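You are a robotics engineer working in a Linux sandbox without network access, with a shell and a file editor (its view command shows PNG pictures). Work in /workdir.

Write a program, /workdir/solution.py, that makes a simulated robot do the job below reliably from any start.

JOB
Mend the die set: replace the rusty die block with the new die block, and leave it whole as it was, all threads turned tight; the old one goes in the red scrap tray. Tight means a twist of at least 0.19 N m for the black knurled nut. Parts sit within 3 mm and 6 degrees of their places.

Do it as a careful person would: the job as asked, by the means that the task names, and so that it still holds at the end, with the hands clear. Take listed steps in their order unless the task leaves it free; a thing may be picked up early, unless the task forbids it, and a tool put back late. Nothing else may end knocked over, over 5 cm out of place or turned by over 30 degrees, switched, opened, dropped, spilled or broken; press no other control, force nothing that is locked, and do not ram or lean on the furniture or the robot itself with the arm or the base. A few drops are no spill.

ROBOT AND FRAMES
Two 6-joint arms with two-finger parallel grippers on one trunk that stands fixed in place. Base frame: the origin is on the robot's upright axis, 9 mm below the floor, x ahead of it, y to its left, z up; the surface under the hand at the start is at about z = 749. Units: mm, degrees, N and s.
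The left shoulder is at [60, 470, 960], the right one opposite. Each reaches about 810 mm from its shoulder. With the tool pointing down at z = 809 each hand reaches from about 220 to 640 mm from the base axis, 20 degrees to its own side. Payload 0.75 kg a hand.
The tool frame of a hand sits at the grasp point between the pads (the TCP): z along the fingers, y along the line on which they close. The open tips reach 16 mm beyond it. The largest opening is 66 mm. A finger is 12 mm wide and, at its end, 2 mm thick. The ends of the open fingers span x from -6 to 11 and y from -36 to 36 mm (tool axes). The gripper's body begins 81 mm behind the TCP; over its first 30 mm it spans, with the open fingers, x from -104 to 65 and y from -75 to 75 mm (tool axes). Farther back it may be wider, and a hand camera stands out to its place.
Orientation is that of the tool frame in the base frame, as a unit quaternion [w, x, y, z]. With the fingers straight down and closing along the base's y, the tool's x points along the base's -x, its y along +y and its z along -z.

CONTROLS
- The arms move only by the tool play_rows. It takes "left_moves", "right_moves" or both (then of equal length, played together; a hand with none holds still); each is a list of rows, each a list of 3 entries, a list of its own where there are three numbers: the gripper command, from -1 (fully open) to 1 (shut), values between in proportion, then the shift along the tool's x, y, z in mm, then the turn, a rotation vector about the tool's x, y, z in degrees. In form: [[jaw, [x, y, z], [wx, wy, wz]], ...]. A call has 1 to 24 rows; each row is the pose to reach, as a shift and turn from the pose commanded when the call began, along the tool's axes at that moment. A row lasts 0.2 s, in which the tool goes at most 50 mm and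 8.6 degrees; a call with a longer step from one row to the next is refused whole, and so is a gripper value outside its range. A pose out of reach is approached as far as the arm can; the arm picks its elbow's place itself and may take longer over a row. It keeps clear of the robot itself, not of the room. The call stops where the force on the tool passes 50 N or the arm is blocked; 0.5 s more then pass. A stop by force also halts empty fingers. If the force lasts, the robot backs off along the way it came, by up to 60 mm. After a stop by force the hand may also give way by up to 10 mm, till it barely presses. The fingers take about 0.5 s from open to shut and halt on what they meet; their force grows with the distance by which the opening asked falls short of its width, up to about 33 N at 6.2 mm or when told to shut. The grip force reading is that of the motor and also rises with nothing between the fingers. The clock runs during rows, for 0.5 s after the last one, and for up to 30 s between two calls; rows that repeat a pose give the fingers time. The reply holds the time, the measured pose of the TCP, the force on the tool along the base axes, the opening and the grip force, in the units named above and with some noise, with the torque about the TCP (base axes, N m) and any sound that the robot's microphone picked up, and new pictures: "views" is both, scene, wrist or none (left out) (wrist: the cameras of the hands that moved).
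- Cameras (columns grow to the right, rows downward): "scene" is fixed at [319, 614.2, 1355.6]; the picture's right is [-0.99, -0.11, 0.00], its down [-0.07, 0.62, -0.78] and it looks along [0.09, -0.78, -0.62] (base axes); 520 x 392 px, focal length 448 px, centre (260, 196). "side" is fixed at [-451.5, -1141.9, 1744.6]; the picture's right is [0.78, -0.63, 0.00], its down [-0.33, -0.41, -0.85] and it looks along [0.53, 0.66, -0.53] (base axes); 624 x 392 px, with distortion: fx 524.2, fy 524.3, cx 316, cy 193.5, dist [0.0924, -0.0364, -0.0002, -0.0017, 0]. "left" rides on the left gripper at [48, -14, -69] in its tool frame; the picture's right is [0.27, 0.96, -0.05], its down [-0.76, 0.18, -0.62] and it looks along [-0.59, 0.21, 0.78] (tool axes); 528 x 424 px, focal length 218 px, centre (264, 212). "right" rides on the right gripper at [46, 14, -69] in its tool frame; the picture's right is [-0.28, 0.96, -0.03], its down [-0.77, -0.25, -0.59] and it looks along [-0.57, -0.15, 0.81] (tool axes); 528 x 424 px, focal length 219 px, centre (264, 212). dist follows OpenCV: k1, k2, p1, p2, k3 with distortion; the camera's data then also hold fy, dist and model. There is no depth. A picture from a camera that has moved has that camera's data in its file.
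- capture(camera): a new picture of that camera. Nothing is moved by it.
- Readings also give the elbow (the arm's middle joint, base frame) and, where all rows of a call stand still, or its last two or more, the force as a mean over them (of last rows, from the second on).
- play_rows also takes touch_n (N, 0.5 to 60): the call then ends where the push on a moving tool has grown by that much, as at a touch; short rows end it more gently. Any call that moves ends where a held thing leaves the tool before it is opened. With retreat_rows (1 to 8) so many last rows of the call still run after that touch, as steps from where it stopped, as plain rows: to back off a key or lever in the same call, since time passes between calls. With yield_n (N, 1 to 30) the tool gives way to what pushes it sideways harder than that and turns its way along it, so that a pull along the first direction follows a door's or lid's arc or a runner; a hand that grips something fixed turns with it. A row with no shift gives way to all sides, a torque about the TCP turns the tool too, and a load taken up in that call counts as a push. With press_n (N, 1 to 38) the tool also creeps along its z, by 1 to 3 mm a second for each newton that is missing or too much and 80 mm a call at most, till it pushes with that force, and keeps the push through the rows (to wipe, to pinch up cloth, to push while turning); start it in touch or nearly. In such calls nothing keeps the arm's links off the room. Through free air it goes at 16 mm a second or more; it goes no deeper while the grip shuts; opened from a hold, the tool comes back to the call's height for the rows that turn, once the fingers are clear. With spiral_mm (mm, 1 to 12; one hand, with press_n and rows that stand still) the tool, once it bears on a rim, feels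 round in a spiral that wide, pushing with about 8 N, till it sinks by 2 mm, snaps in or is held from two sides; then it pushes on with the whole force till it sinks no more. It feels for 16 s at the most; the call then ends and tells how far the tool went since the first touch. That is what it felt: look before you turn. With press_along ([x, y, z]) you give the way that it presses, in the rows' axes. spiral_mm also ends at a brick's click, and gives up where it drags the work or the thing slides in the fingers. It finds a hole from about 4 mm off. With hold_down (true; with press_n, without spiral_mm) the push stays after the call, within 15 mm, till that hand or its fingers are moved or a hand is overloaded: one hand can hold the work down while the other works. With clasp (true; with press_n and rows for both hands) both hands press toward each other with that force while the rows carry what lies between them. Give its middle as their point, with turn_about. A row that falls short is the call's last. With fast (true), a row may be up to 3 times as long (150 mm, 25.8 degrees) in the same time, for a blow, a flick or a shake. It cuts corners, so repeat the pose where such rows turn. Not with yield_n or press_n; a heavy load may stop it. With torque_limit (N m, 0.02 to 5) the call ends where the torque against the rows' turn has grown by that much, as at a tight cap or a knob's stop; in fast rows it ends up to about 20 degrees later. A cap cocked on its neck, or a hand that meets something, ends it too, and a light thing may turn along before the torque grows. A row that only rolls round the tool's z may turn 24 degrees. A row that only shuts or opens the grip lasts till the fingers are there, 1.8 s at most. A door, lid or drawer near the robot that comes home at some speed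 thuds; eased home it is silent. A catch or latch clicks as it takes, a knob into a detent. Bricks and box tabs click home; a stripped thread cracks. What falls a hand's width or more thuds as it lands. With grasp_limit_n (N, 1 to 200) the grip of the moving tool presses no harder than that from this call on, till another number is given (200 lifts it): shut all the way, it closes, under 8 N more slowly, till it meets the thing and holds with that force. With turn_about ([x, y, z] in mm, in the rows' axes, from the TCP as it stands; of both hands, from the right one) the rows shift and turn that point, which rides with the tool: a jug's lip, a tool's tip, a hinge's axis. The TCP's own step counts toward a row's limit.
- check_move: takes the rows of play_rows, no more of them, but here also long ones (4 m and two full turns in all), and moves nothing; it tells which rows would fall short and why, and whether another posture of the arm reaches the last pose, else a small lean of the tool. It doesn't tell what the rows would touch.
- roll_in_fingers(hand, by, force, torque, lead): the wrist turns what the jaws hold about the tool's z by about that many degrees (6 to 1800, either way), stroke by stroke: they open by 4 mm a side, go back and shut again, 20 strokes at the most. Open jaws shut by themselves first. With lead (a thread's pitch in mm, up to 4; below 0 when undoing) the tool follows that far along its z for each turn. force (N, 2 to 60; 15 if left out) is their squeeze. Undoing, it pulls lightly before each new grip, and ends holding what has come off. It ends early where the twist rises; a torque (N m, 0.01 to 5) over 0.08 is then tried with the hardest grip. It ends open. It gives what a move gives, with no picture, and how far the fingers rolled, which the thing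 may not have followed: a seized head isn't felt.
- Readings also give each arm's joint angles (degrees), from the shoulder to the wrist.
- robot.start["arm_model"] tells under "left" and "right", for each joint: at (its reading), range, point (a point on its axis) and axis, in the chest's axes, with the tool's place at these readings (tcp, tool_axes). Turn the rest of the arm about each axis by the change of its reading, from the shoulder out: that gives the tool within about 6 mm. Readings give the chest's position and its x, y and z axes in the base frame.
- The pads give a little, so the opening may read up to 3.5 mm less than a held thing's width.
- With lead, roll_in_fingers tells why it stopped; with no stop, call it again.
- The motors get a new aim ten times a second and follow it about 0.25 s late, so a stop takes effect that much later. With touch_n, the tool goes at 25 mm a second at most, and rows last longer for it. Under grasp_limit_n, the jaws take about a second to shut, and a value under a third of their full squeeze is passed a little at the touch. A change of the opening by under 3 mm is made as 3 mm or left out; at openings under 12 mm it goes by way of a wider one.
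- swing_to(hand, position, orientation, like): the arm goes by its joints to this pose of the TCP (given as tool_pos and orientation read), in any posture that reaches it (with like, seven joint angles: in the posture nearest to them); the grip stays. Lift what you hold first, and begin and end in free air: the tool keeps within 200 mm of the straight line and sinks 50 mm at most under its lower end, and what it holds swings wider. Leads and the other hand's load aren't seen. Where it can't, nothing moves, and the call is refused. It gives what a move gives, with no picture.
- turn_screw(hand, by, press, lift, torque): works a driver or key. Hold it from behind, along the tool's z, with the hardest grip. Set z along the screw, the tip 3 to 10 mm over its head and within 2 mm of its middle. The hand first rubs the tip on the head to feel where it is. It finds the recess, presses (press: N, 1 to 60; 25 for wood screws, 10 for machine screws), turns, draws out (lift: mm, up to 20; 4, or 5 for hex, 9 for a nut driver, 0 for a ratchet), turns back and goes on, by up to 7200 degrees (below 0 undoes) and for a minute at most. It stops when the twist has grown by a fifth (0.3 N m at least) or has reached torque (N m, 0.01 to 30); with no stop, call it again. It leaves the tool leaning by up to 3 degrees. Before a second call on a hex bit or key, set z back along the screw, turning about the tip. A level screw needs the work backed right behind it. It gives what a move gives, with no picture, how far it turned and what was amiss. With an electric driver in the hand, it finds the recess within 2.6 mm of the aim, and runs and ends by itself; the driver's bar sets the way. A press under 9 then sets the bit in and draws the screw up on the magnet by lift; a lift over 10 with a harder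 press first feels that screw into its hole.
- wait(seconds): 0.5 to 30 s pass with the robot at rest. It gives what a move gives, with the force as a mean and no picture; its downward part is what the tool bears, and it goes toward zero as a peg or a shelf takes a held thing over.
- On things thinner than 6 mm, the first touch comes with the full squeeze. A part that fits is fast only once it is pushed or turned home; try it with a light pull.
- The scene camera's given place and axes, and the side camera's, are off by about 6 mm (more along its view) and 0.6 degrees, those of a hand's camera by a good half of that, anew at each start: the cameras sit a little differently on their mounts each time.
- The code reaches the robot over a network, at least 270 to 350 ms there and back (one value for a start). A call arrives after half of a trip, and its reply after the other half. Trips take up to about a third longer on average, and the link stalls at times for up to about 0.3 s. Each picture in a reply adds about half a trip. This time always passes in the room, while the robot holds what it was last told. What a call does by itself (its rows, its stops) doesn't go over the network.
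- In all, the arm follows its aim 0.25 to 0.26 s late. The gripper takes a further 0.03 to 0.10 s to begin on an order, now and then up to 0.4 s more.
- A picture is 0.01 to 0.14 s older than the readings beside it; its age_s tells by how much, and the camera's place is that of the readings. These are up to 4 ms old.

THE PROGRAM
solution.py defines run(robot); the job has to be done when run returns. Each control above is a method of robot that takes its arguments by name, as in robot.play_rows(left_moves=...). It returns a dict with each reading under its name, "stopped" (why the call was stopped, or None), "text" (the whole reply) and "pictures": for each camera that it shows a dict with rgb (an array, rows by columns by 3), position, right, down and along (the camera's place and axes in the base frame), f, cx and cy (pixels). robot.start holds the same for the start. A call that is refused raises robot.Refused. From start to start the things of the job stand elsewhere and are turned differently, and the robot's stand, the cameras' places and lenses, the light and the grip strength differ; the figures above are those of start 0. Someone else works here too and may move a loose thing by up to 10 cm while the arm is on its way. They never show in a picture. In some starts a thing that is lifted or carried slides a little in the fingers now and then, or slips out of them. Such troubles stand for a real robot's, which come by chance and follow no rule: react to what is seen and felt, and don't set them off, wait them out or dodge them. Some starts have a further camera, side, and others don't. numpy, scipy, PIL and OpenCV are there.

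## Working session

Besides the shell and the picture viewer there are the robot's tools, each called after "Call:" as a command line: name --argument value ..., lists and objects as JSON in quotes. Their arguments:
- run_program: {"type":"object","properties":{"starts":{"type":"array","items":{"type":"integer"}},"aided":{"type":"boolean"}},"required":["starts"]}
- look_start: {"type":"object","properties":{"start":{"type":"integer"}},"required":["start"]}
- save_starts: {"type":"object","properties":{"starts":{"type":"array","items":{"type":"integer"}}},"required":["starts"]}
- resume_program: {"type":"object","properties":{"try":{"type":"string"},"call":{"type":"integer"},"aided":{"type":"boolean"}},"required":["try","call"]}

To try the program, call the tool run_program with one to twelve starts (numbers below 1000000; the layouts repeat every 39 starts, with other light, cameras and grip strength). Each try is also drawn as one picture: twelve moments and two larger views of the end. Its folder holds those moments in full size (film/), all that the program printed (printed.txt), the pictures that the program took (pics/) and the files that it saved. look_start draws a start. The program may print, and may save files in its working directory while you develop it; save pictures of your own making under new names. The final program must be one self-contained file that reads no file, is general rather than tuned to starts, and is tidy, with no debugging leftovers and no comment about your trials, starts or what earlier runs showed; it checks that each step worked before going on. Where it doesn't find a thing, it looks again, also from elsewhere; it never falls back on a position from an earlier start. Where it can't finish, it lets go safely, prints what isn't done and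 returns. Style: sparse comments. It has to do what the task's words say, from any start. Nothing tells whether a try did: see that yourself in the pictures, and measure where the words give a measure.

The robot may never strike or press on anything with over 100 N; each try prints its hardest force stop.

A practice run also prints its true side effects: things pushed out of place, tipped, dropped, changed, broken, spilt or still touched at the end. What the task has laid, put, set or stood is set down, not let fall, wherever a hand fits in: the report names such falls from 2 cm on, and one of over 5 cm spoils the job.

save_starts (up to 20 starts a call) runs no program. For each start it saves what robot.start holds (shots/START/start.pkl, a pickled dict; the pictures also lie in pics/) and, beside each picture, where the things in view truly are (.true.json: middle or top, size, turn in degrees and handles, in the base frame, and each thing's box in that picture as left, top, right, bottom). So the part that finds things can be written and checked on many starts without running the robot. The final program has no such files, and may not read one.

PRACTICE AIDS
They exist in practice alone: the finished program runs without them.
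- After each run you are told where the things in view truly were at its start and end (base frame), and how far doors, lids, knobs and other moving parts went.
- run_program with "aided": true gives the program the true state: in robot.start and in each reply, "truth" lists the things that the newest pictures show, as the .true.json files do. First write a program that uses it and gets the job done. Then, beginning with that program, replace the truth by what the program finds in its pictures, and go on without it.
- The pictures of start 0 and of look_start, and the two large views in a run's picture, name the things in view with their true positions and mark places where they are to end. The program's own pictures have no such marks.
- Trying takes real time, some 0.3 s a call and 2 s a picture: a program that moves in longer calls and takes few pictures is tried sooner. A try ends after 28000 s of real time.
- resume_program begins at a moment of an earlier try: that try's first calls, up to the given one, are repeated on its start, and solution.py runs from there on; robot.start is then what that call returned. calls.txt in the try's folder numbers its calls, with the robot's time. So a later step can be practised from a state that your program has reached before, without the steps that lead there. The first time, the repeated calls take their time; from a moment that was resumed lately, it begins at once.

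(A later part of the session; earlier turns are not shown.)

```bash
cd /workdir && ls dev && wc -l dev/p*.py && cat dev/p6*.py
```

```text
__pycache__
build.py
bundle.py
common.py
crop.py
dbg.py
ed.py
enters.py
exp.py
fingerfit.py
freefit.py
geo.py
held.py
kin.py
lst.py
lst.txt
mont.py
p1_geom.py
p2_parts.py
p3_vision.py
p4_hand.py
p5_plan.py
p6_job.py
plan_draw.py
rect.py
stub.py
summ.py
t_cal.py
t_det.py
t_find.py
t_held.py
t_map.py
t_pin.py
t_plan.py
t_survey.py
  139 dev/p1_geom.py
   93 dev/p2_parts.py
  414 dev/p3_vision.py
  237 dev/p4_hand.py
  152 dev/p5_plan.py
  789 dev/p6_job.py
   17 dev/plan_draw.py
 1841 total
# ---------------------------------------------------------------- handling

DOWN = np.diag([-1.0, 1.0, -1.0])
PAD_X = 4.0
TRAVEL_HEIGHT = 110.0
SEATED = [0.25, 0.25, 0.2, 0.3, 0.1, 0.2]
ON_STUD = [0.2, 0.2, 0.6, 0.2, 0.2, 0.1]
ON_TABLE = [3, 3, 0.2, 0.2, 0.2, 2]
PUSHED = np.array([1.5, 1.5, 0, 0, 0, 0.7])
SLID = np.array([0.4, 0.02, 0.5, 0.05, 0.6, 0.03])
NOWHERE = frame([0, 0, 1e4])
LOOKOUTS = ((420, -180), (290, -180), (420, -420), (290, -420), (380, 20), (530, -300), (380, -620))


def tool(point, yaw, lean=0.0, pad=PAD_X):
    """The tool with its fingertips at the point and its camera looking toward yaw, leaning back from there."""
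    return frame(point, rot_z(yaw) @ DOWN @ rot_y(-lean)) @ frame([-pad, 0, -TIP_Z])


def level(T):
    return frame(T[:3, 3], rot_z(heading(T[:, 0])))


def root(part):
    return root(part.parent) if isinstance(part.parent, Part) else part


class Bench:
    """Looking at, taking, carrying and fitting the parts."""

    def __init__(self, robot):
        self.world = world = World()
        self.left, self.right = Hand(robot, "left", world), Hand(robot, "right", world)
        self.sole, self.retainer, self.tray = make_sole(), make_retainer(), make_tray()
        self.old = make_block("rusty die block", BROWNS, RUST, False)
        self.new = make_block("new die block", GREYS, STEEL, True)
        self.nuts, self.pins = [make_nut() for _ in STUDS], [make_pin() for _ in PINS]
        self.searches, self.lying_anyhow = Counter(), {self.new}
        for part in (self.sole, self.new, self.tray):
            world.put(part, None, NOWHERE, ON_TABLE)
        world.put(self.retainer, self.sole, frame([0, 0, RETAINER_SEAT]), SEATED)
        for nut, x in zip(self.nuts, STUDS):
            world.put(nut, self.sole, frame([x, 0, NUT_SEAT + 0.5]), ON_STUD)
        self.hand, self.calibrated, self.views = None, [], []

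    def outward(self, point):
        return heading(point - self.hand.shoulder)

    def on_table(self, place):
        return frame([*place[:2], self.world.table], rot_z(place[2]))

    def across(self, pose):
        """The heading square to a part that leads away from the shoulder."""
        outward = self.outward(pose[:3, 3])
        return outward + wrap(heading(pose[:, 1]) - outward, 180)

    def go(self, goal, speed):
        hand = self.hand
        for pace in (speed, 50, 50):
            if hand.move(goal, pace) and norm(difference(goal, hand.pose())[:3]) < 20:
                return
            DEBUG("SHORT", S.calls, difference(goal, hand.pose()))
        raise Failure(f"the {hand.name} arm is held up")

    def travel(self, goal, speed=180):
        """Go to the goal at a height that clears what is on the table, turning where it is nearer the robot."""
        hand, here = self.hand, self.hand.pose()
        far = difference(goal, here)
        if norm(far[:2]) > 15 or norm(far[3:]) > 10:
            height = self.world.table + TRAVEL_HEIGHT + 15 * hand.holds_bar
            start, end = (shifted(T, max(height - T[2, 3], 0) * UP) for T in (here, goal))
            stops = [start, end]
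            if hand.holds_bar and max(start[0, 3], end[0, 3]) > 460 and abs(far[5]) > 20:
                back = np.array([max(start[0, 3], end[0, 3]) - 450, 0, 0])
                stops.insert(1, shifted(max(stops, key=lambda T: T[0, 3]), -back))
            for stop in stops:
                if min(norm(difference(stop, T)) for T in (hand.pose(), goal)) > 4:
                    self.go(stop, 55 if hand.holds_bar and stop is start else speed)
        self.go(goal, speed)

    def face(self, point, orientation, distance, dip=10):
        """Show a spot to the camera at this angle to the fingers, leaning out as far as the arm's reach demands."""
        sideways = rot_z(self.outward(point))[:, 1]
        x, _, z = self.hand.mount[:3, 3]
        back = frame([np.tan(np.radians(dip)) * (distance - z) - x, 0, -distance])
        poses = [frame(point, rot(-lean * sideways) @ orientation[:3, :3]) @ back for lean in range(0, 50, 3)]
        self.travel(max(poses, key=lambda T: min(self.hand.margin(T), 4)), 220)

    def picture(self):
        self.views.append(self.hand.view())
        return self.views[-1]

    def refit(self, view, part, loose):
        """Fit a part and all on it near its believed place; False if the picture doesn't bear that out."""
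        world = self.world
        before = world.belief.snapshot()
        for factor, share in ((1, 0.45), (7, 0.65)):
            world.belief.loosen(part, factor * loose)
            found = world.fit(view, world.riders(part))
            SHOW(view, part, found)
            along = sum(match.good - share * match.seen for match in found.values())
            across = sum(match.cross_good - 0.4 * match.cross_seen for match in found.values())
            if along >= 0 and across >= -3:
                return True
            world.belief.restore(before)
        DEBUG("LOST", part.name)
        return False

    def look(self, part):
        """Refresh the places of a loose part and of what the hand holds; False if the part isn't there."""
        view = self.picture()
        if self.hand.load is not None:
            self.refit(view, self.hand.load, SLID)
        return self.refit(view, part, PUSHED)

    def track(self, part):
        """Look at a loose part and search for it if it has been moved; True if the hand could stay."""
        there = self.look(part)
        if not there:
            self.search(part)
        return there

    def overlook(self, spot, height=375):
        self.face(np.r_[spot, self.world.table], DOWN, height)
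        return self.picture()

    def search(self, part):
        """Find a loose part from high up, and make sure of it from nearer by."""
        world, known, placed = self.world, self.world.pose(part), part.origin is not NOWHERE
        rest = 12.0 * (part in self.lying_anyhow and not part.round)
        stations = [((x, y if self.hand is self.right else -y), 230 if part.round else 375) for x, y in LOOKOUTS]
        if placed:
            stations.insert(0, (known[:2, 3], 150 if part.round else 375))
        for spot, height in stations:
            view = self.overlook(spot, height)
            before = world.snapshot()
            if world.find(view, part, world.candidates(view, part, [min(spot[0], 400), spot[1]], 210, rest), 0.5):
                hint = level(world.pose(part))
                world.restore(before)
                self.face(hint[:3, 3], rot_z(self.across(hint)) @ DOWN, 80 if part.round else 220)
                view = self.picture()
                poses = world.candidates(view, part, hint[:2, 3], 40 if part.round else 130, rest)
                if world.find(view, part, [frame([*hint[:2, 3], rest], hint), *poses], 0.6):
                    if placed and world.pose(part)[:3, 0] @ known[:3, 0] < 0:
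                        part.origin = part.origin @ frame(R=rot_z(180))
                    self.searches[part] += 1
                    DEBUG("FOUND", part.name, difference(world.pose(part), known), TRUTH(self.hand, part.name))
                    return
        raise Failure(f"the {part.name} was not found")

    def sits(self, part, parent, origin):
        """Whether the pictures show the part on this seat; if so, that is where it is taken to be."""
        world, base, spread = self.world, root(parent), ON_STUD if part in self.nuts else SEATED
        for turn in (None, 0, 60):
            seat = frame(world.point(parent, origin[:3, 3]), world.pose(parent))
            if turn is not None:
                self.face(seat[:3, 3], rot_z(self.across(seat) + turn) @ DOWN, 75)
            world.put(part, None, shifted(seat, -world.table * UP), ON_TABLE)
            if self.track(base):
                before = world.belief.snapshot()
                world.put(part, parent, origin, spread)
                match = world.fit(self.views[-1], [part])[part]
                DEBUG("SITS", part.name, turn, match.good, match.seen, world.has_colour(self.views[-1], part), world.belief[part])
                if match.good > 0.5 * match.seen + 3 and world.has_colour(self.views[-1], part):
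                    return True
                world.belief.restore(before)
        world.put(part, None, NOWHERE, ON_TABLE)
        return False

    def persist(self, part, action, worked=None):
        """Do an action on a part till it has worked, finding the part again if it gets away."""
        world, source = self.world, (part.parent, part.origin)
        for _ in range(4):
            try:
                action()
                if worked is None:
                    return
            except Dropped as trouble:
                print(trouble)
                DEBUG("DROPPED", S.calls, self.hand.pose()[:3, 3])
                self.let_go(FULL_GAP)
            last = level(world.pose(part))
            if worked and worked():
                return
            if source[0] is None or not self.sits(part, *source):
                world.put(part, None, frame([*last[:2, 3], 0], last), ON_TABLE)
                self.lying_anyhow.add(part)
                self.search(part)
        raise Failure(f"the {part.name} kept getting away")

    def use(self, hand):
        """Work with this hand from now on; the first time, gauge its arm on the die set."""
        world = self.world
        if hand is not self.hand:
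            self.hand = self.left if hand is self.right else self.right
            self.stand_clear()
            self.hand = hand
        if hand not in self.calibrated:
            known = world.pose(self.sole)
            self.search(self.sole)
            for distance, turn in ((100, 70), (80, -60)):
                across = self.across(world.pose(self.sole))
                self.face(world.point(self.sole, NUT_SEAT * UP), rot_z(across + turn) @ DOWN, distance)
                self.track(self.sole)
            miss = difference(known, world.pose(self.sole))[[0, 1, 5]]
            if self.calibrated and norm(miss * [1, 1, 8]) < 40:
                world.belief.observe(self.sole, [0, 1, 5], miss, [2, 2, 0.5])
            self.calibrated.append(hand)

    def stand_clear(self):
        self.travel(frame([330, 0.9 * self.hand.shoulder[1], self.world.table + 300], DOWN), 220)

    def bar_grasp(self, height, *stations, hand=None, offsets=(0,), heavy=False):
        """The grasp of a bar, in its own frame, with which the arm reaches one pose of each station, and its merit."""
        hand, options = hand or self.hand, []
        for x in offsets:
            for yaw in (0, 180):
                for lean in range(0, 31, 5):
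                    grasp = tool([x * self.world.scale, 0, height * self.world.scale + lean / 12], yaw, lean)
                    margin = min(max(hand.margin(T @ grasp) for T in poses) for poses in stations)
                    roll = abs(hand.solve(stations[-1][0] @ grasp)[5])
                    strain = heavy * sum(min(hand.overreach(T @ grasp) for T in poses) for poses in stations)
                    options.append((min(margin, 6) + 3 * min(margin - 1, 0) - strain / 12
                                    - lean / 20 - abs(x) / 60 - roll / 300, grasp))
        return max(options, key=lambda option: option[0])

    def approach(self, part, grasp, opening, hover=40):
        """Bring the open fingers over the part, following it if it has been moved."""
        self.hand.opening = opening
        for _ in range(4):
            self.travel(shifted(grasp(), hover * UP))
            if self.track(root(part)) and norm(difference(shifted(grasp(), hover * UP), self.hand.pose())) < 8:
                return
        raise Failure(f"the hand did not get over the {part.name}")

    def spans(self, part):
        return abs(self.hand.gap + 1.5 - self.world.scale * part.size[1]) < 3

    def settle(self, goal, leeway=0.0):
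        """Bring the fingertips to the goal, or up to leeway higher if they land on something; False if not."""
        hand = self.hand
        for _ in range(3):
            for moves in range(4):
                miss = difference(goal, hand.pose())
                if moves > 1 and miss[2] < -9:
                    return False
                if moves > 1 and -leeway < miss[2] < -1 and hand.force[2] > 12:
                    DEBUG("BLOCKED", miss)
                    goal, leeway = shifted(goal, (1 - miss[2]) * UP), 0
                    hand.move(shifted(goal, 3 * UP), 45)
                elif norm(miss[:2]) > 3 or abs(miss[2]) > 1.5 or norm(miss[3:5]) > 1.2:
                    hand.move(goal, 45)
            hand.aim(goal, tolerance=0.14)
            if abs(difference(goal, hand.pose())[2]) < 2.6:
                return True
        return False

    def take(self, part, grasp, opening, hover=40):
        hand = self.hand
        for _ in range(4):
            self.approach(part, grasp, opening, hover)
            goal = grasp()
            if self.settle(goal, part.size[2] / 3):
                hand.grip(0)
                DEBUG("take", part.name, difference(hand.pose(), goal), hand.gap)
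                if self.spans(part):
                    return
                hand.grip(opening)
            DEBUG("RETAKE", difference(hand.pose(), goal))
        raise Dropped(f"the fingers did not get hold of the {part.name}")

    def carry(self, part):
        """From now on the part rides in the fingers, which have squared it up."""
        hand, world = self.hand, self.world
        held = inv(hand.pose()) @ world.pose(part)
        up = unit(held[:3, 2] * [1, 0, 1])
        side = np.array([0, 1.0 if part.round else np.sign(held[1, 1]), 0])
        world.put(part, hand, frame(held[:3, 3] * [1, 0, 1], np.c_[np.cross(side, up), side, up]),
                  [0.5, 0.15, 0.7, 0.5, 0.7, 0.4])
        hand.bear(part)

    def lift(self, part, height):
        """Raise the part along its own upright, drawing it nearer if the shoulder is too weak."""
        hand = self.hand
        self.carry(part)
        up, top = self.world.pose(part)[:3, 2], hand.pose()[2, 3] + height
        for _ in range(5):
            start = hand.pose()
            hand.move(shifted(start, 22 * up), 40)
            if hand.pose()[2, 3] < start[2, 3] + 8:
                hand.move(shifted(start, 32 * up), 40)
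            if hand.pose()[2, 3] > start[2, 3] + 8:
                if hand.pose()[2, 3] < top - 4:
                    self.go(shifted(start, (top - start[2, 3]) * up), 40)
                return
< truncated lines 340-502 >
...      grasps = {hand: self.bar_grasp(RETAINER_SEAT - 4, [there], [here], hand=hand, offsets=offsets)
                      for hand in (self.left, self.right)}
            hand = max(grasps, key=lambda hand: grasps[hand][0] + (hand is self.hand))
            merit, grasp = grasps[hand]
            if merit < -12:
                return
            self.use(hand)
            self.take(self.retainer, lambda: world.pose(self.sole) @ grasp, 50)
            self.drag(self.sole, there)
            self.let_go(50, 60)
            self.track(self.sole)
            tolerance = max(tolerance, 12)

    def nut_grasp(self, nut, roll):
        point = self.world.point(nut, 4.4 * UP)
        return tool(point, self.outward(point) - roll, pad=NUT_PIVOT[0])

    def rubs(self, margin):
        """Whether the fingertips are down on the retainer, or within this margin of it."""
        return self.hand.pose()[2, 3] - TIP_Z < self.world.point(self.sole, NUT_SEAT * UP)[2] + margin

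    def is_loose(self):
        """Whether what the fingers hold follows a pull that is too light to raise the die set."""
        hand, joints, height = self.hand, self.hand.joints, self.hand.pose()[2, 3]
        for pull in (8, 12):
            hand.follow([joints], push=hand.bearing(-pull), learn=False)
            rise = hand.pose()[2, 3] - height
            DEBUG("  rise", round(rise, 1), hand.force[2], hand.gap)
            if not 0.5 < rise < 3:
                break
        hand.relax()
        return rise >= 3

    def regrip(self, nut, roll, travel):
        """Bring the fingers round a nut that has moved so far up its stud, and shut them for the next stroke."""
        hand, world = self.hand, self.world
        nut.origin[2, 3] = np.clip(nut.origin[2, 3] + travel, NUT_SEAT, STUD_TOP)
        world.belief.loosen(nut, [0, 0, 0.3, 0, 0, 0])
        hand.grip(42)
        if self.rubs(1.5):
            DEBUG("LOW")
            self.settle(shifted(hand.pose(), 8 * UP))
        hand.roll(roll, NUT_PIVOT)
        if self.look(self.sole) and self.settle(self.nut_grasp(nut, roll)):
            hand.grip(0)
        if not self.spans(nut):
            hand.grip(44)
            self.take(nut, lambda: self.nut_grasp(nut, roll), 44, 30)

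    def unscrew(self, nut):
        self.take(nut, lambda: self.nut_grasp(nut, STROKE), 44, 30)
        for stroke in range(16):
            if self.spans(nut) and self.is_loose() and self.spans(nut):
                return
            if stroke:
                self.regrip(nut, STROKE, 0.8)
            self.hand.roll(-STROKE, NUT_PIVOT)
        raise Failure("a nut would not come off")

    def park_nut(self, nut):
        if nut.parent is self.sole:
            self.unscrew(nut)
        else:
            self.take(nut, lambda: self.nut_grasp(nut, 0), 44)
        self.lift(nut, 15)
        self.set_down(self.parking[nut])

    def take_off(self, bar, height, rise):
        world, place = self.world, self.parking[bar]
        ends = [self.on_table(place + [0, 0, turn]) for turn in (0, 180)]
        self.take(bar, lambda: world.pose(bar) @ self.bar_grasp(
            height, ends, [world.pose(bar)], heavy=bar is self.old)[1], 46)
        self.lift(bar, rise)
        self.look(self.sole)
        self.set_down(place)

    def take_apart(self):
        for nut in self.nuts:
            self.persist(nut, lambda: self.park_nut(nut))
        CHECK(self, "nuts")
        self.persist(self.retainer, lambda: self.take_off(self.retainer, 1.0, 25))
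        self.world.put(self.old, self.sole, frame([0, 0, SOLE_TOP]), SEATED)
        for pin, x in zip(self.pins, PINS):
            self.world.put(pin, self.old, frame([x, 0, BLOCK_HEIGHT]), SEATED)
        self.persist(self.old, lambda: self.take_off(self.old, 3, 60))

    def slot_depth(self, view):
        """How strongly a line shows along the middle of the new block's side that faces the camera."""
        T = self.world.to_camera(view, self.new)
        z, x = np.meshgrid(np.arange(3, 12.1, 0.5), np.arange(-100, 100, 0.5), indexing="ij")
        pixels = view.pixels(apply(T, np.stack([x, np.full_like(x, 11 * np.sign(inv(T)[1, 3])), z], -1)))
        side = cv2.remap(np.float32(view.rgb).mean(2), np.float32(pixels), None, cv2.INTER_CUBIC)
        side = np.log(cv2.blur(side.clip(0), (13, 1))[:, view.shows(pixels[-1])] + 10)
        below, above = side[:-12] - side[6:-6], side[12:] - side[6:-6]
        line = np.minimum(abs(below), abs(above)) * (below * above > 0)
        return np.percentile(line, 40, axis=1).max() if line.size else 0.0

    def read_new_block(self):
        """Set the new block's frame so that its slotted side is the one meant to face the label."""
        world, new, depths = self.world, self.new, []
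        for _ in range(5):
            pose = world.pose(new)
            away = np.sign(np.cos(np.radians(heading(pose[:, 1]) - self.across(pose))))
            self.face(world.point(new, BLOCK_HEIGHT * UP), pose @ tool(UP, 90 * away, 14 + 14 * len(depths)), 70, 17)
            if not self.track(new):
                depths = []
                continue
            depths.append(self.slot_depth(self.views[-1]))
            if len(depths) == 2:
                if (np.mean(depths) > 0.075) != (away > 0):
                    new.origin = new.origin @ frame(R=rot_z(180))
                DEBUG("slot", np.round(depths, 3), as_place(world.pose(new)))
                return
        raise Failure("the slot of the new die block could not be seen")

    def mount_new_block(self):
        world, new = self.world, self.new

        def seat():
            return world.seat(self.sole, 0, SOLE_TOP)

        for _ in range(3):
            self.read_new_block()
            searches = self.searches[new]
            self.take(new, lambda: world.pose(new) @ self.bar_grasp(3.5, [world.pose(new)], [seat()], heavy=True)[1], 40)
            if self.searches[new] == searches:
                self.lift(new, 30)
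                self.fit_on(seat, [STUD_TOP - SOLE_TOP, RETAINER_SEAT - SOLE_TOP])
                return self.let_go(40, 60)
            self.let_go(40)
        raise Failure("the new die block would not stay in its place")

    def fit_new_block(self):
        self.persist(self.new, self.mount_new_block, lambda: self.sits(self.new, self.sole, frame([0, 0, SOLE_TOP])))

    def move_pin(self, pin, x):
        world, hand = self.world, self.hand

        def grasp(point, lean):
            return tool(point + (3 + lean / 12) * UP, self.outward(point), lean)

        def seat():
            point = world.point(self.new, [x, 0, BLOCK_HEIGHT])
            return frame(point, rot_z(self.outward(point)))

        def take():
            ends = world.pose(pin)[:3, 3], seat()[:3, 3]
            lean = max(range(0, 25, 4), key=lambda lean: min(6, *(hand.margin(grasp(end, lean)) for end in ends)))
            return grasp(ends[0], lean)

        self.take(pin, take, 30)
        self.lift(pin, 22)
        self.fit_on(seat, [PIN_SHANK], -PIN_SHANK)
        self.let_go(30)

    def move_pins(self):
        same_way = np.sign(self.world.pose(self.old)[:3, 0] @ self.world.pose(self.new)[:3, 0])
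        for pin, x in zip(self.pins, same_way * np.array(PINS)):
            self.persist(pin, lambda: self.move_pin(pin, x), lambda: self.sits(pin, self.new, frame([x, 0, BLOCK_HEIGHT])))

    def mount_retainer(self):
        world, retainer = self.world, self.retainer
        turns = [frame([0, 0, RETAINER_SEAT], rot_z(turn)) for turn in (0, 180)]

        def seat(turn):
            return world.seat(self.sole, 0, RETAINER_SEAT) @ frame(R=turn)

        self.take(retainer, lambda: world.pose(retainer) @ self.bar_grasp(
            1.5, [seat(turn) for turn in turns], [world.pose(retainer)])[1], 44)
        self.lift(retainer, 30)
        turn = min(turns, key=lambda turn: abs(self.hand.solve(self.placing(seat(turn)))[5]))
        self.fit_on(lambda: seat(turn), [STUD_TOP - RETAINER_SEAT])
        self.let_go(44)

    def fit_retainer(self):
        self.persist(self.retainer, self.mount_retainer,
                     lambda: self.sits(self.retainer, self.sole, frame([0, 0, RETAINER_SEAT])))
        self.retainer.outlines[1:] = stud_tips()

    def start_nut(self, nut, x):
        """Set the nut on its stud and turn it till its thread holds."""
        world, hand = self.world, self.hand

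        def seat():
            point = world.point(self.sole, [x, 0, STUD_TOP])
            return frame(point, rot_z(self.outward(point) + STROKE))

        def point():
            return apply(inv(hand.pose()), world.pose(nut)[:3, 3])

        self.take(nut, lambda: self.nut_grasp(nut, 0), 44)
        self.lift(nut, 20)
        for roll in (0, -50, 50, 0, -90, 90, 0):
            self.hover(lambda: shifted(seat(), 18 * UP) @ frame(R=rot_z(-STROKE - roll)))
            goal = self.line_up(seat, point, look=False)
            self.lower(goal, point(), 4)
            DEBUG("  on", difference(hand.pose(), goal), hand.force)
            hand.roll(STROKE, point(), 14, hand.bearing(2.2))
            DEBUG("  rolled", hand.pose()[2, 3] - goal[2, 3], hand.moment, TRUTH(hand, "black knurled nut"))
            if not self.is_loose():
                hand.bear(None)
                world.put(nut, self.sole, frame([x, 0, STUD_TOP - 1.5]), ON_STUD)
                return
        raise Failure("a nut would not catch on its thread")

    def twist(self):
        """The torque with which the hand turns a nut home."""
        return -self.hand.moment @ self.hand.forward(self.hand.joints)[:3, 2] - ROLL_FRICTION

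    def tighten(self, twists):
        """Turn on in small steps, bearing down more and more so that the die set stays; True once it is tight."""
        hand = self.hand
        command = np.r_[(hand.joints - hand.sag)[:5], hand.inverse(hand.command)[5]]
        for step in range(7):
            twists.append(self.twist())
            DEBUG("  tight", round(twists[-1], 2), hand.gap, TRUTH(hand, "black knurled nut"), TRUTH(hand, "die set sole"))
            if sum(np.greater(twists, AMPLE_TWIST)) >= 2 or sum(np.greater(twists, ENOUGH_TWIST)) >= 4:
                return True
            command[5] += 5.0
            if (twists[-1] < 0.07 or command[5] > JOINT_HIGH[5]
                    or not hand.play([command + hand.bearing(2.2 * step)]) or self.rubs(0.8)):
                break
        hand.relax()
        return False

    def run_down(self, nut):
        """Spin the nut down its thread, in short turns once it may come to its seat."""
        hand, turned, twists = self.hand, 0, []
        while turned < 3600:
            if hand.joints[5] > STROKE - 8 or not self.spans(nut) or self.rubs(1.2):
                self.regrip(nut, -STROKE, -0.8)
            angle = 2 * STROKE if turned < 500 else 20
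            hand.roll(min(hand.joints[5] + angle, STROKE), NUT_PIVOT, min(angle / 1.9, 22))
            turned += angle
            if self.twist() < 0.1:
                twists.clear()
            elif self.spans(nut) and not self.rubs(0.8):
                DEBUG("  snug", turned)
                if self.tighten(twists):
                    return self.let_go(44)
        raise Failure("a nut did not come tight")

    def screw_on(self, nut, x):
        self.start_nut(nut, x)
        self.run_down(nut)
        if not self.sits(nut, self.sole, frame([x, 0, NUT_SEAT])):
            raise Failure("a nut is fast but was not seen down on the retainer")

    def screw_nuts_on(self):
        for nut, x in zip(self.nuts, STUDS):
            self.persist(nut, lambda: self.screw_on(nut, x))

    def in_tray(self):
        ends = apply(inv(self.world.pose(self.tray)), self.world.point(self.old, [[-118, 0, 0], [118, 0, 0]]))
        return (abs(ends) < self.world.scale * np.array([146, 58, 16])).all()

    def make_room(self, bar):
        """Slide the die set away from a bar that lies too close beside it for the fingers."""
        sole = self.world.pose(self.sole)
        along, beside, _ = apply(inv(sole), self.world.pose(bar)[:3, 3])
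        if abs(along) < 150 and abs(beside) < 70:
            self.slide_set(as_place(sole @ frame([0, beside - np.copysign(85, beside), 0])), 1)

    def carry_to_tray(self):
        world, old, tray = self.world, self.old, self.tray
        if self.in_tray():
            return
        self.make_room(old)
        self.use(self.left)
        ends = [world.pose(tray) @ frame(R=rot_z(turn)) for turn in (0, 180)]
        room = self.table.distances([(as_place(world.pose(self.sole)), SOLE_ROOM)])

        def nearer():
            return self.on_table(self.table.take_off(as_place(world.pose(old))[None], room)[0][0])

        self.take(old, lambda: world.pose(old) @ self.bar_grasp(3, ends, [nearer()], [world.pose(old)], heavy=True)[1], 44)
        DEBUG("nearer", difference(nearer(), world.pose(old)))
        if norm(difference(nearer(), world.pose(old))[:2]) > 5:
            self.drag(old, nearer())
        DEBUG("overreach", self.hand.overreach(self.hand.pose()))
        self.lift(old, 30)
        for _ in range(3):
            self.travel(self.resting(as_place(world.pose(tray)), 70), 130)
            if self.track(tray):
                break
        self.set_down(as_place(world.pose(tray)), 40, 4 * world.scale)

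    def scrap_old_block(self):
        self.use(self.left)
        self.search(self.tray)
        self.persist(self.old, self.carry_to_tray, lambda: self.look(self.old) and self.in_tray())

    def put_set_back(self):
        self.slide_set(self.table.home, 20)
        self.stand_clear()
        miss = as_place(self.world.pose(self.sole)) - self.table.home
        if norm(miss[:2]) > 40 or abs(wrap(miss[2])) > 25:
            raise Failure("the die set would not slide back")

    def steps(self):
        return {"find the parts": self.survey,
                "take the die set apart": self.take_apart,
                "fit the new die block": self.fit_new_block,
                "move the punch pins over": self.move_pins,
                "fit the retainer": self.fit_retainer,
                "screw the nuts on": self.screw_nuts_on,
                "put the rusty die block in the scrap tray": self.scrap_old_block,
                "slide the die set back": self.put_set_back}

    def give_up(self):
        """Set down what the hand holds, and take the hand away."""
        hand = self.hand
        with suppress(Failure):
            if hand.load is not None:
                self.set_down(self.free_place(hand.load))
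        with suppress(Failure):
            self.let_go(44)
            self.stand_clear()


def run(robot):
    job = Repair(robot)
    steps = job.steps()
    try:
        for name, step in list(steps.items()):
            step()
            del steps[name]
    except (Failure, robot.Refused) as trouble:
        print(f"Stopped because {trouble}. Not done: {'; '.join(steps)}.")
        job.give_up()
    else:
        print("The die set is mended, and the rusty die block is in the scrap tray.")
```

```bash
cd /workdir && sed -n 338,505p dev/p6*.py
```

```text
            if self.track(self.sole):
                return
        raise Failure("the die set could not be made out")

    def line_up(self, pose, point, look=True):
        """Hover with the held part just above a pose, aimed at it; gives the tool's goal."""
        hand = self.hand
        for attempt in range(4):
            above = shifted(self.placing(pose()), 4 * UP)
            miss = difference(above, hand.pose())
            if norm(miss[:2]) > 3 or not -3 < miss[2] < 1.5 or norm(miss[3:5]) > 1.0 or abs(miss[5]) > 5:
                hand.move(above, 30)
            if look and not attempt:
                self.look(self.sole)
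        goal = self.placing(pose())
        hand.aim(goal, point())
        DEBUG("  line", difference(goal, hand.pose()), hand.correction(goal, point())[3:])
        return goal

    def lower(self, goal, point, beyond):
        """Go down with the shoulder alone, so that no other joint has to break loose; gives the joints' aim."""
        hand, start = self.hand, self.hand.joints.copy()
        drop = hand.correction(shifted(goal, -beyond * UP), point) * SHOULDER
        hand.follow([start + t * drop for t in np.linspace(0.2, 1, 5)], learn=False)
        return start + drop

    def enter(self, goal, point, depth):
        """Lower the held part onto its opening, rubbing round till it sinks in."""
        hand, pressing = self.hand, self.lower(goal, point, depth + 2)
        circle = [np.array([np.cos(a), np.sin(a), 0, 0, 0, 0.4 * np.sin(a / 2)]) for a in np.arange(22) * np.pi / 3.6]
        wiggles = [hand.correction(nudge(hand.pose(), way), point) * WRIST for way in circle] + [np.zeros(6)]
        for radius in (1.2, 2.0, 2.8, 3.6, None):
            sunk = goal[2, 3] - hand.pose()[2, 3]
            DEBUG("  enter", round(sunk, 1), hand.force)
            if sunk > depth or radius is None:
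                return sunk > depth
            hand.follow([pressing + radius * wiggle for wiggle in wiggles], learn=False)

    def fit_on(self, seat, entries, tip=0.0):
        """Put the held part on its seat; entries are the heights over it at which it must slip into a fit."""
        hand, world, part = self.hand, self.world, self.hand.load

        def point():
            return apply(inv(hand.pose()), world.point(part, tip * UP))

        for _ in range(6):
            self.hover(lambda: shifted(seat(), (entries[0] * world.scale + 14) * UP))
            for height in entries:
                goal = self.line_up(lambda: shifted(seat(), height * world.scale * UP), point)
                if not self.enter(goal, point(), 3.0):
                    break
            else:
                for _ in range(3):
                    hand.move(self.placing(shifted(seat(), -2 * UP)), 25)
                    DEBUG("  seat", difference(hand.pose(), self.placing(seat())), hand.force)
                    if world.pose(part)[2, 3] < seat()[2, 3] + 1.5:
                        return
        raise Failure(f"the {part.name} would not go onto its seat")


# ---------------------------------------------------------------- the job

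STROKE = 150.0
NUT_PIVOT = np.array([2.5, 0, TIP_Z])
ROLL_FRICTION = 0.06  # N m of the torque reading that the wrist's own friction makes up
ENOUGH_TWIST, AMPLE_TWIST = 0.27, 0.36  # N m, where 0.19 is asked for


class Repair(Bench):
    def __init__(self, robot):
        super().__init__(robot)
        self.table, self.parking = None, {}

    def survey(self):
        world = self.world
        self.use(self.right)
        self.overlook(LOOKOUTS[1])
        self.search(self.new)
        self.table = Table(world, self.views, self.sole, self.left, self.right)
        new = world.pose(self.new)
        self.slide_set(self.table.work_place(abs(wrap(heading(new[:, 0]) - self.outward(new[:3, 3]), 180)) < 22), 1)
        self.use(self.right)
        self.face(world.point(self.sole, NUT_SEAT * UP), rot_z(self.across(world.pose(self.sole))) @ DOWN, 100)
        self.track(self.sole)
        places, _ = self.table.arrange(as_place(world.pose(self.sole)))
        self.parking = dict(zip([self.old, self.retainer] + self.nuts, places))
        DEBUG("parking", places, _)

    def free_place(self, part):
        """A place on the table for the part, clear of all the others where they lie now."""
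        world, rooms = self.world, {self.sole: SOLE_ROOM}
        rooms.update({other: NUT_ROOM if other.round else BAR_ROOM for other in [*self.parking, part]})
        taken = [(as_place(world.pose(other)), room) for other, room in rooms.items() if other.parent is None]
        return self.table.parking(rooms[part], taken, False)[0]

    def drag(self, part, there):
        """Slide what the fingers grip over the table."""
        hand, world = self.hand, self.world
        held = inv(hand.pose()) @ world.pose(part)
        goal = there @ inv(held)
        easing = -SHOULDER * (part is self.sole)
        if any(hand.follow(hand.line(goal, speed), push=easing, learn=False) for speed in (40, 25, 15)):
            lag = np.clip((hand.solve(goal) - hand.joints) * [1, 0, 1, 0, 0, 1], -5, 5)
            hand.follow([hand.solve(goal)], rest=2, push=easing + lag, learn=False)
            DEBUG("slid", lag, difference(hand.pose(), goal), hand.force, hand.gap)
        hand.relax()
        moved = level(hand.pose() @ held)
        moved[2, 3] = 0
        world.put(part, None, moved, ON_TABLE)

    def slide_set(self, place, tolerance):
        """Slide the whole die set by its retainer, gripping it where it is far from its place."""
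        world = self.world
        for attempt in range(4):
            here, there = world.pose(self.sole), self.on_table(place)
            misses = {x: norm(apply(there, [x, 0, 0]) - apply(here, [x, 0, 0])) for x in (0, -92, 92)}
            DEBUG("slide", difference(there, here), misses)
            if max(misses.values()) < tolerance:
                return
            offsets = [x for x in misses if not attempt or misses[x] > 0.4 * max(misses.values())]
            grasps = {hand: self.bar_grasp(RETAINER_SEAT - 4, [there], [here], hand=hand, offsets=offsets)
                      for hand in (self.left, self.right)}
            hand = max(grasps, key=lambda hand: grasps[hand][0] + (hand is self.hand))
            merit, grasp = grasps[hand]
            if merit < -12:
                return
            self.use(hand)
            self.take(self.retainer, lambda: world.pose(self.sole) @ grasp, 50)
            self.drag(self.sole, there)
            self.let_go(50, 60)
            self.track(self.sole)
            tolerance = max(tolerance, 12)

    def nut_grasp(self, nut, roll):
        point = self.world.point(nut, 4.4 * UP)
        return tool(point, self.outward(point) - roll, pad=NUT_PIVOT[0])

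    def rubs(self, margin):
        """Whether the fingertips are down on the retainer, or within this margin of it."""
        return self.hand.pose()[2, 3] - TIP_Z < self.world.point(self.sole, NUT_SEAT * UP)[2] + margin

    def is_loose(self):
        """Whether what the fingers hold follows a pull that is too light to raise the die set."""
        hand, joints, height = self.hand, self.hand.joints, self.hand.pose()[2, 3]
        for pull in (8, 12):
            hand.follow([joints], push=hand.bearing(-pull), learn=False)
            rise = hand.pose()[2, 3] - height
            DEBUG("  rise", round(rise, 1), hand.force[2], hand.gap)
            if not 0.5 < rise < 3:
                break
        hand.relax()
        return rise >= 3

    def regrip(self, nut, roll, travel):
        """Bring the fingers round a nut that has moved so far up its stud, and shut them for the next stroke."""
        hand, world = self.hand, self.world
        nut.origin[2, 3] = np.clip(nut.origin[2, 3] + travel, NUT_SEAT, STUD_TOP)
        world.belief.loosen(nut, [0, 0, 0.3, 0, 0, 0])
        hand.grip(42)
        if self.rubs(1.5):
            DEBUG("LOW")
            self.settle(shifted(hand.pose(), 8 * UP))
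        hand.roll(roll, NUT_PIVOT)
        if self.look(self.sole) and self.settle(self.nut_grasp(nut, roll)):
            hand.grip(0)
        if not self.spans(nut):
            hand.grip(44)
            self.take(nut, lambda: self.nut_grasp(nut, roll), 44, 30)
```

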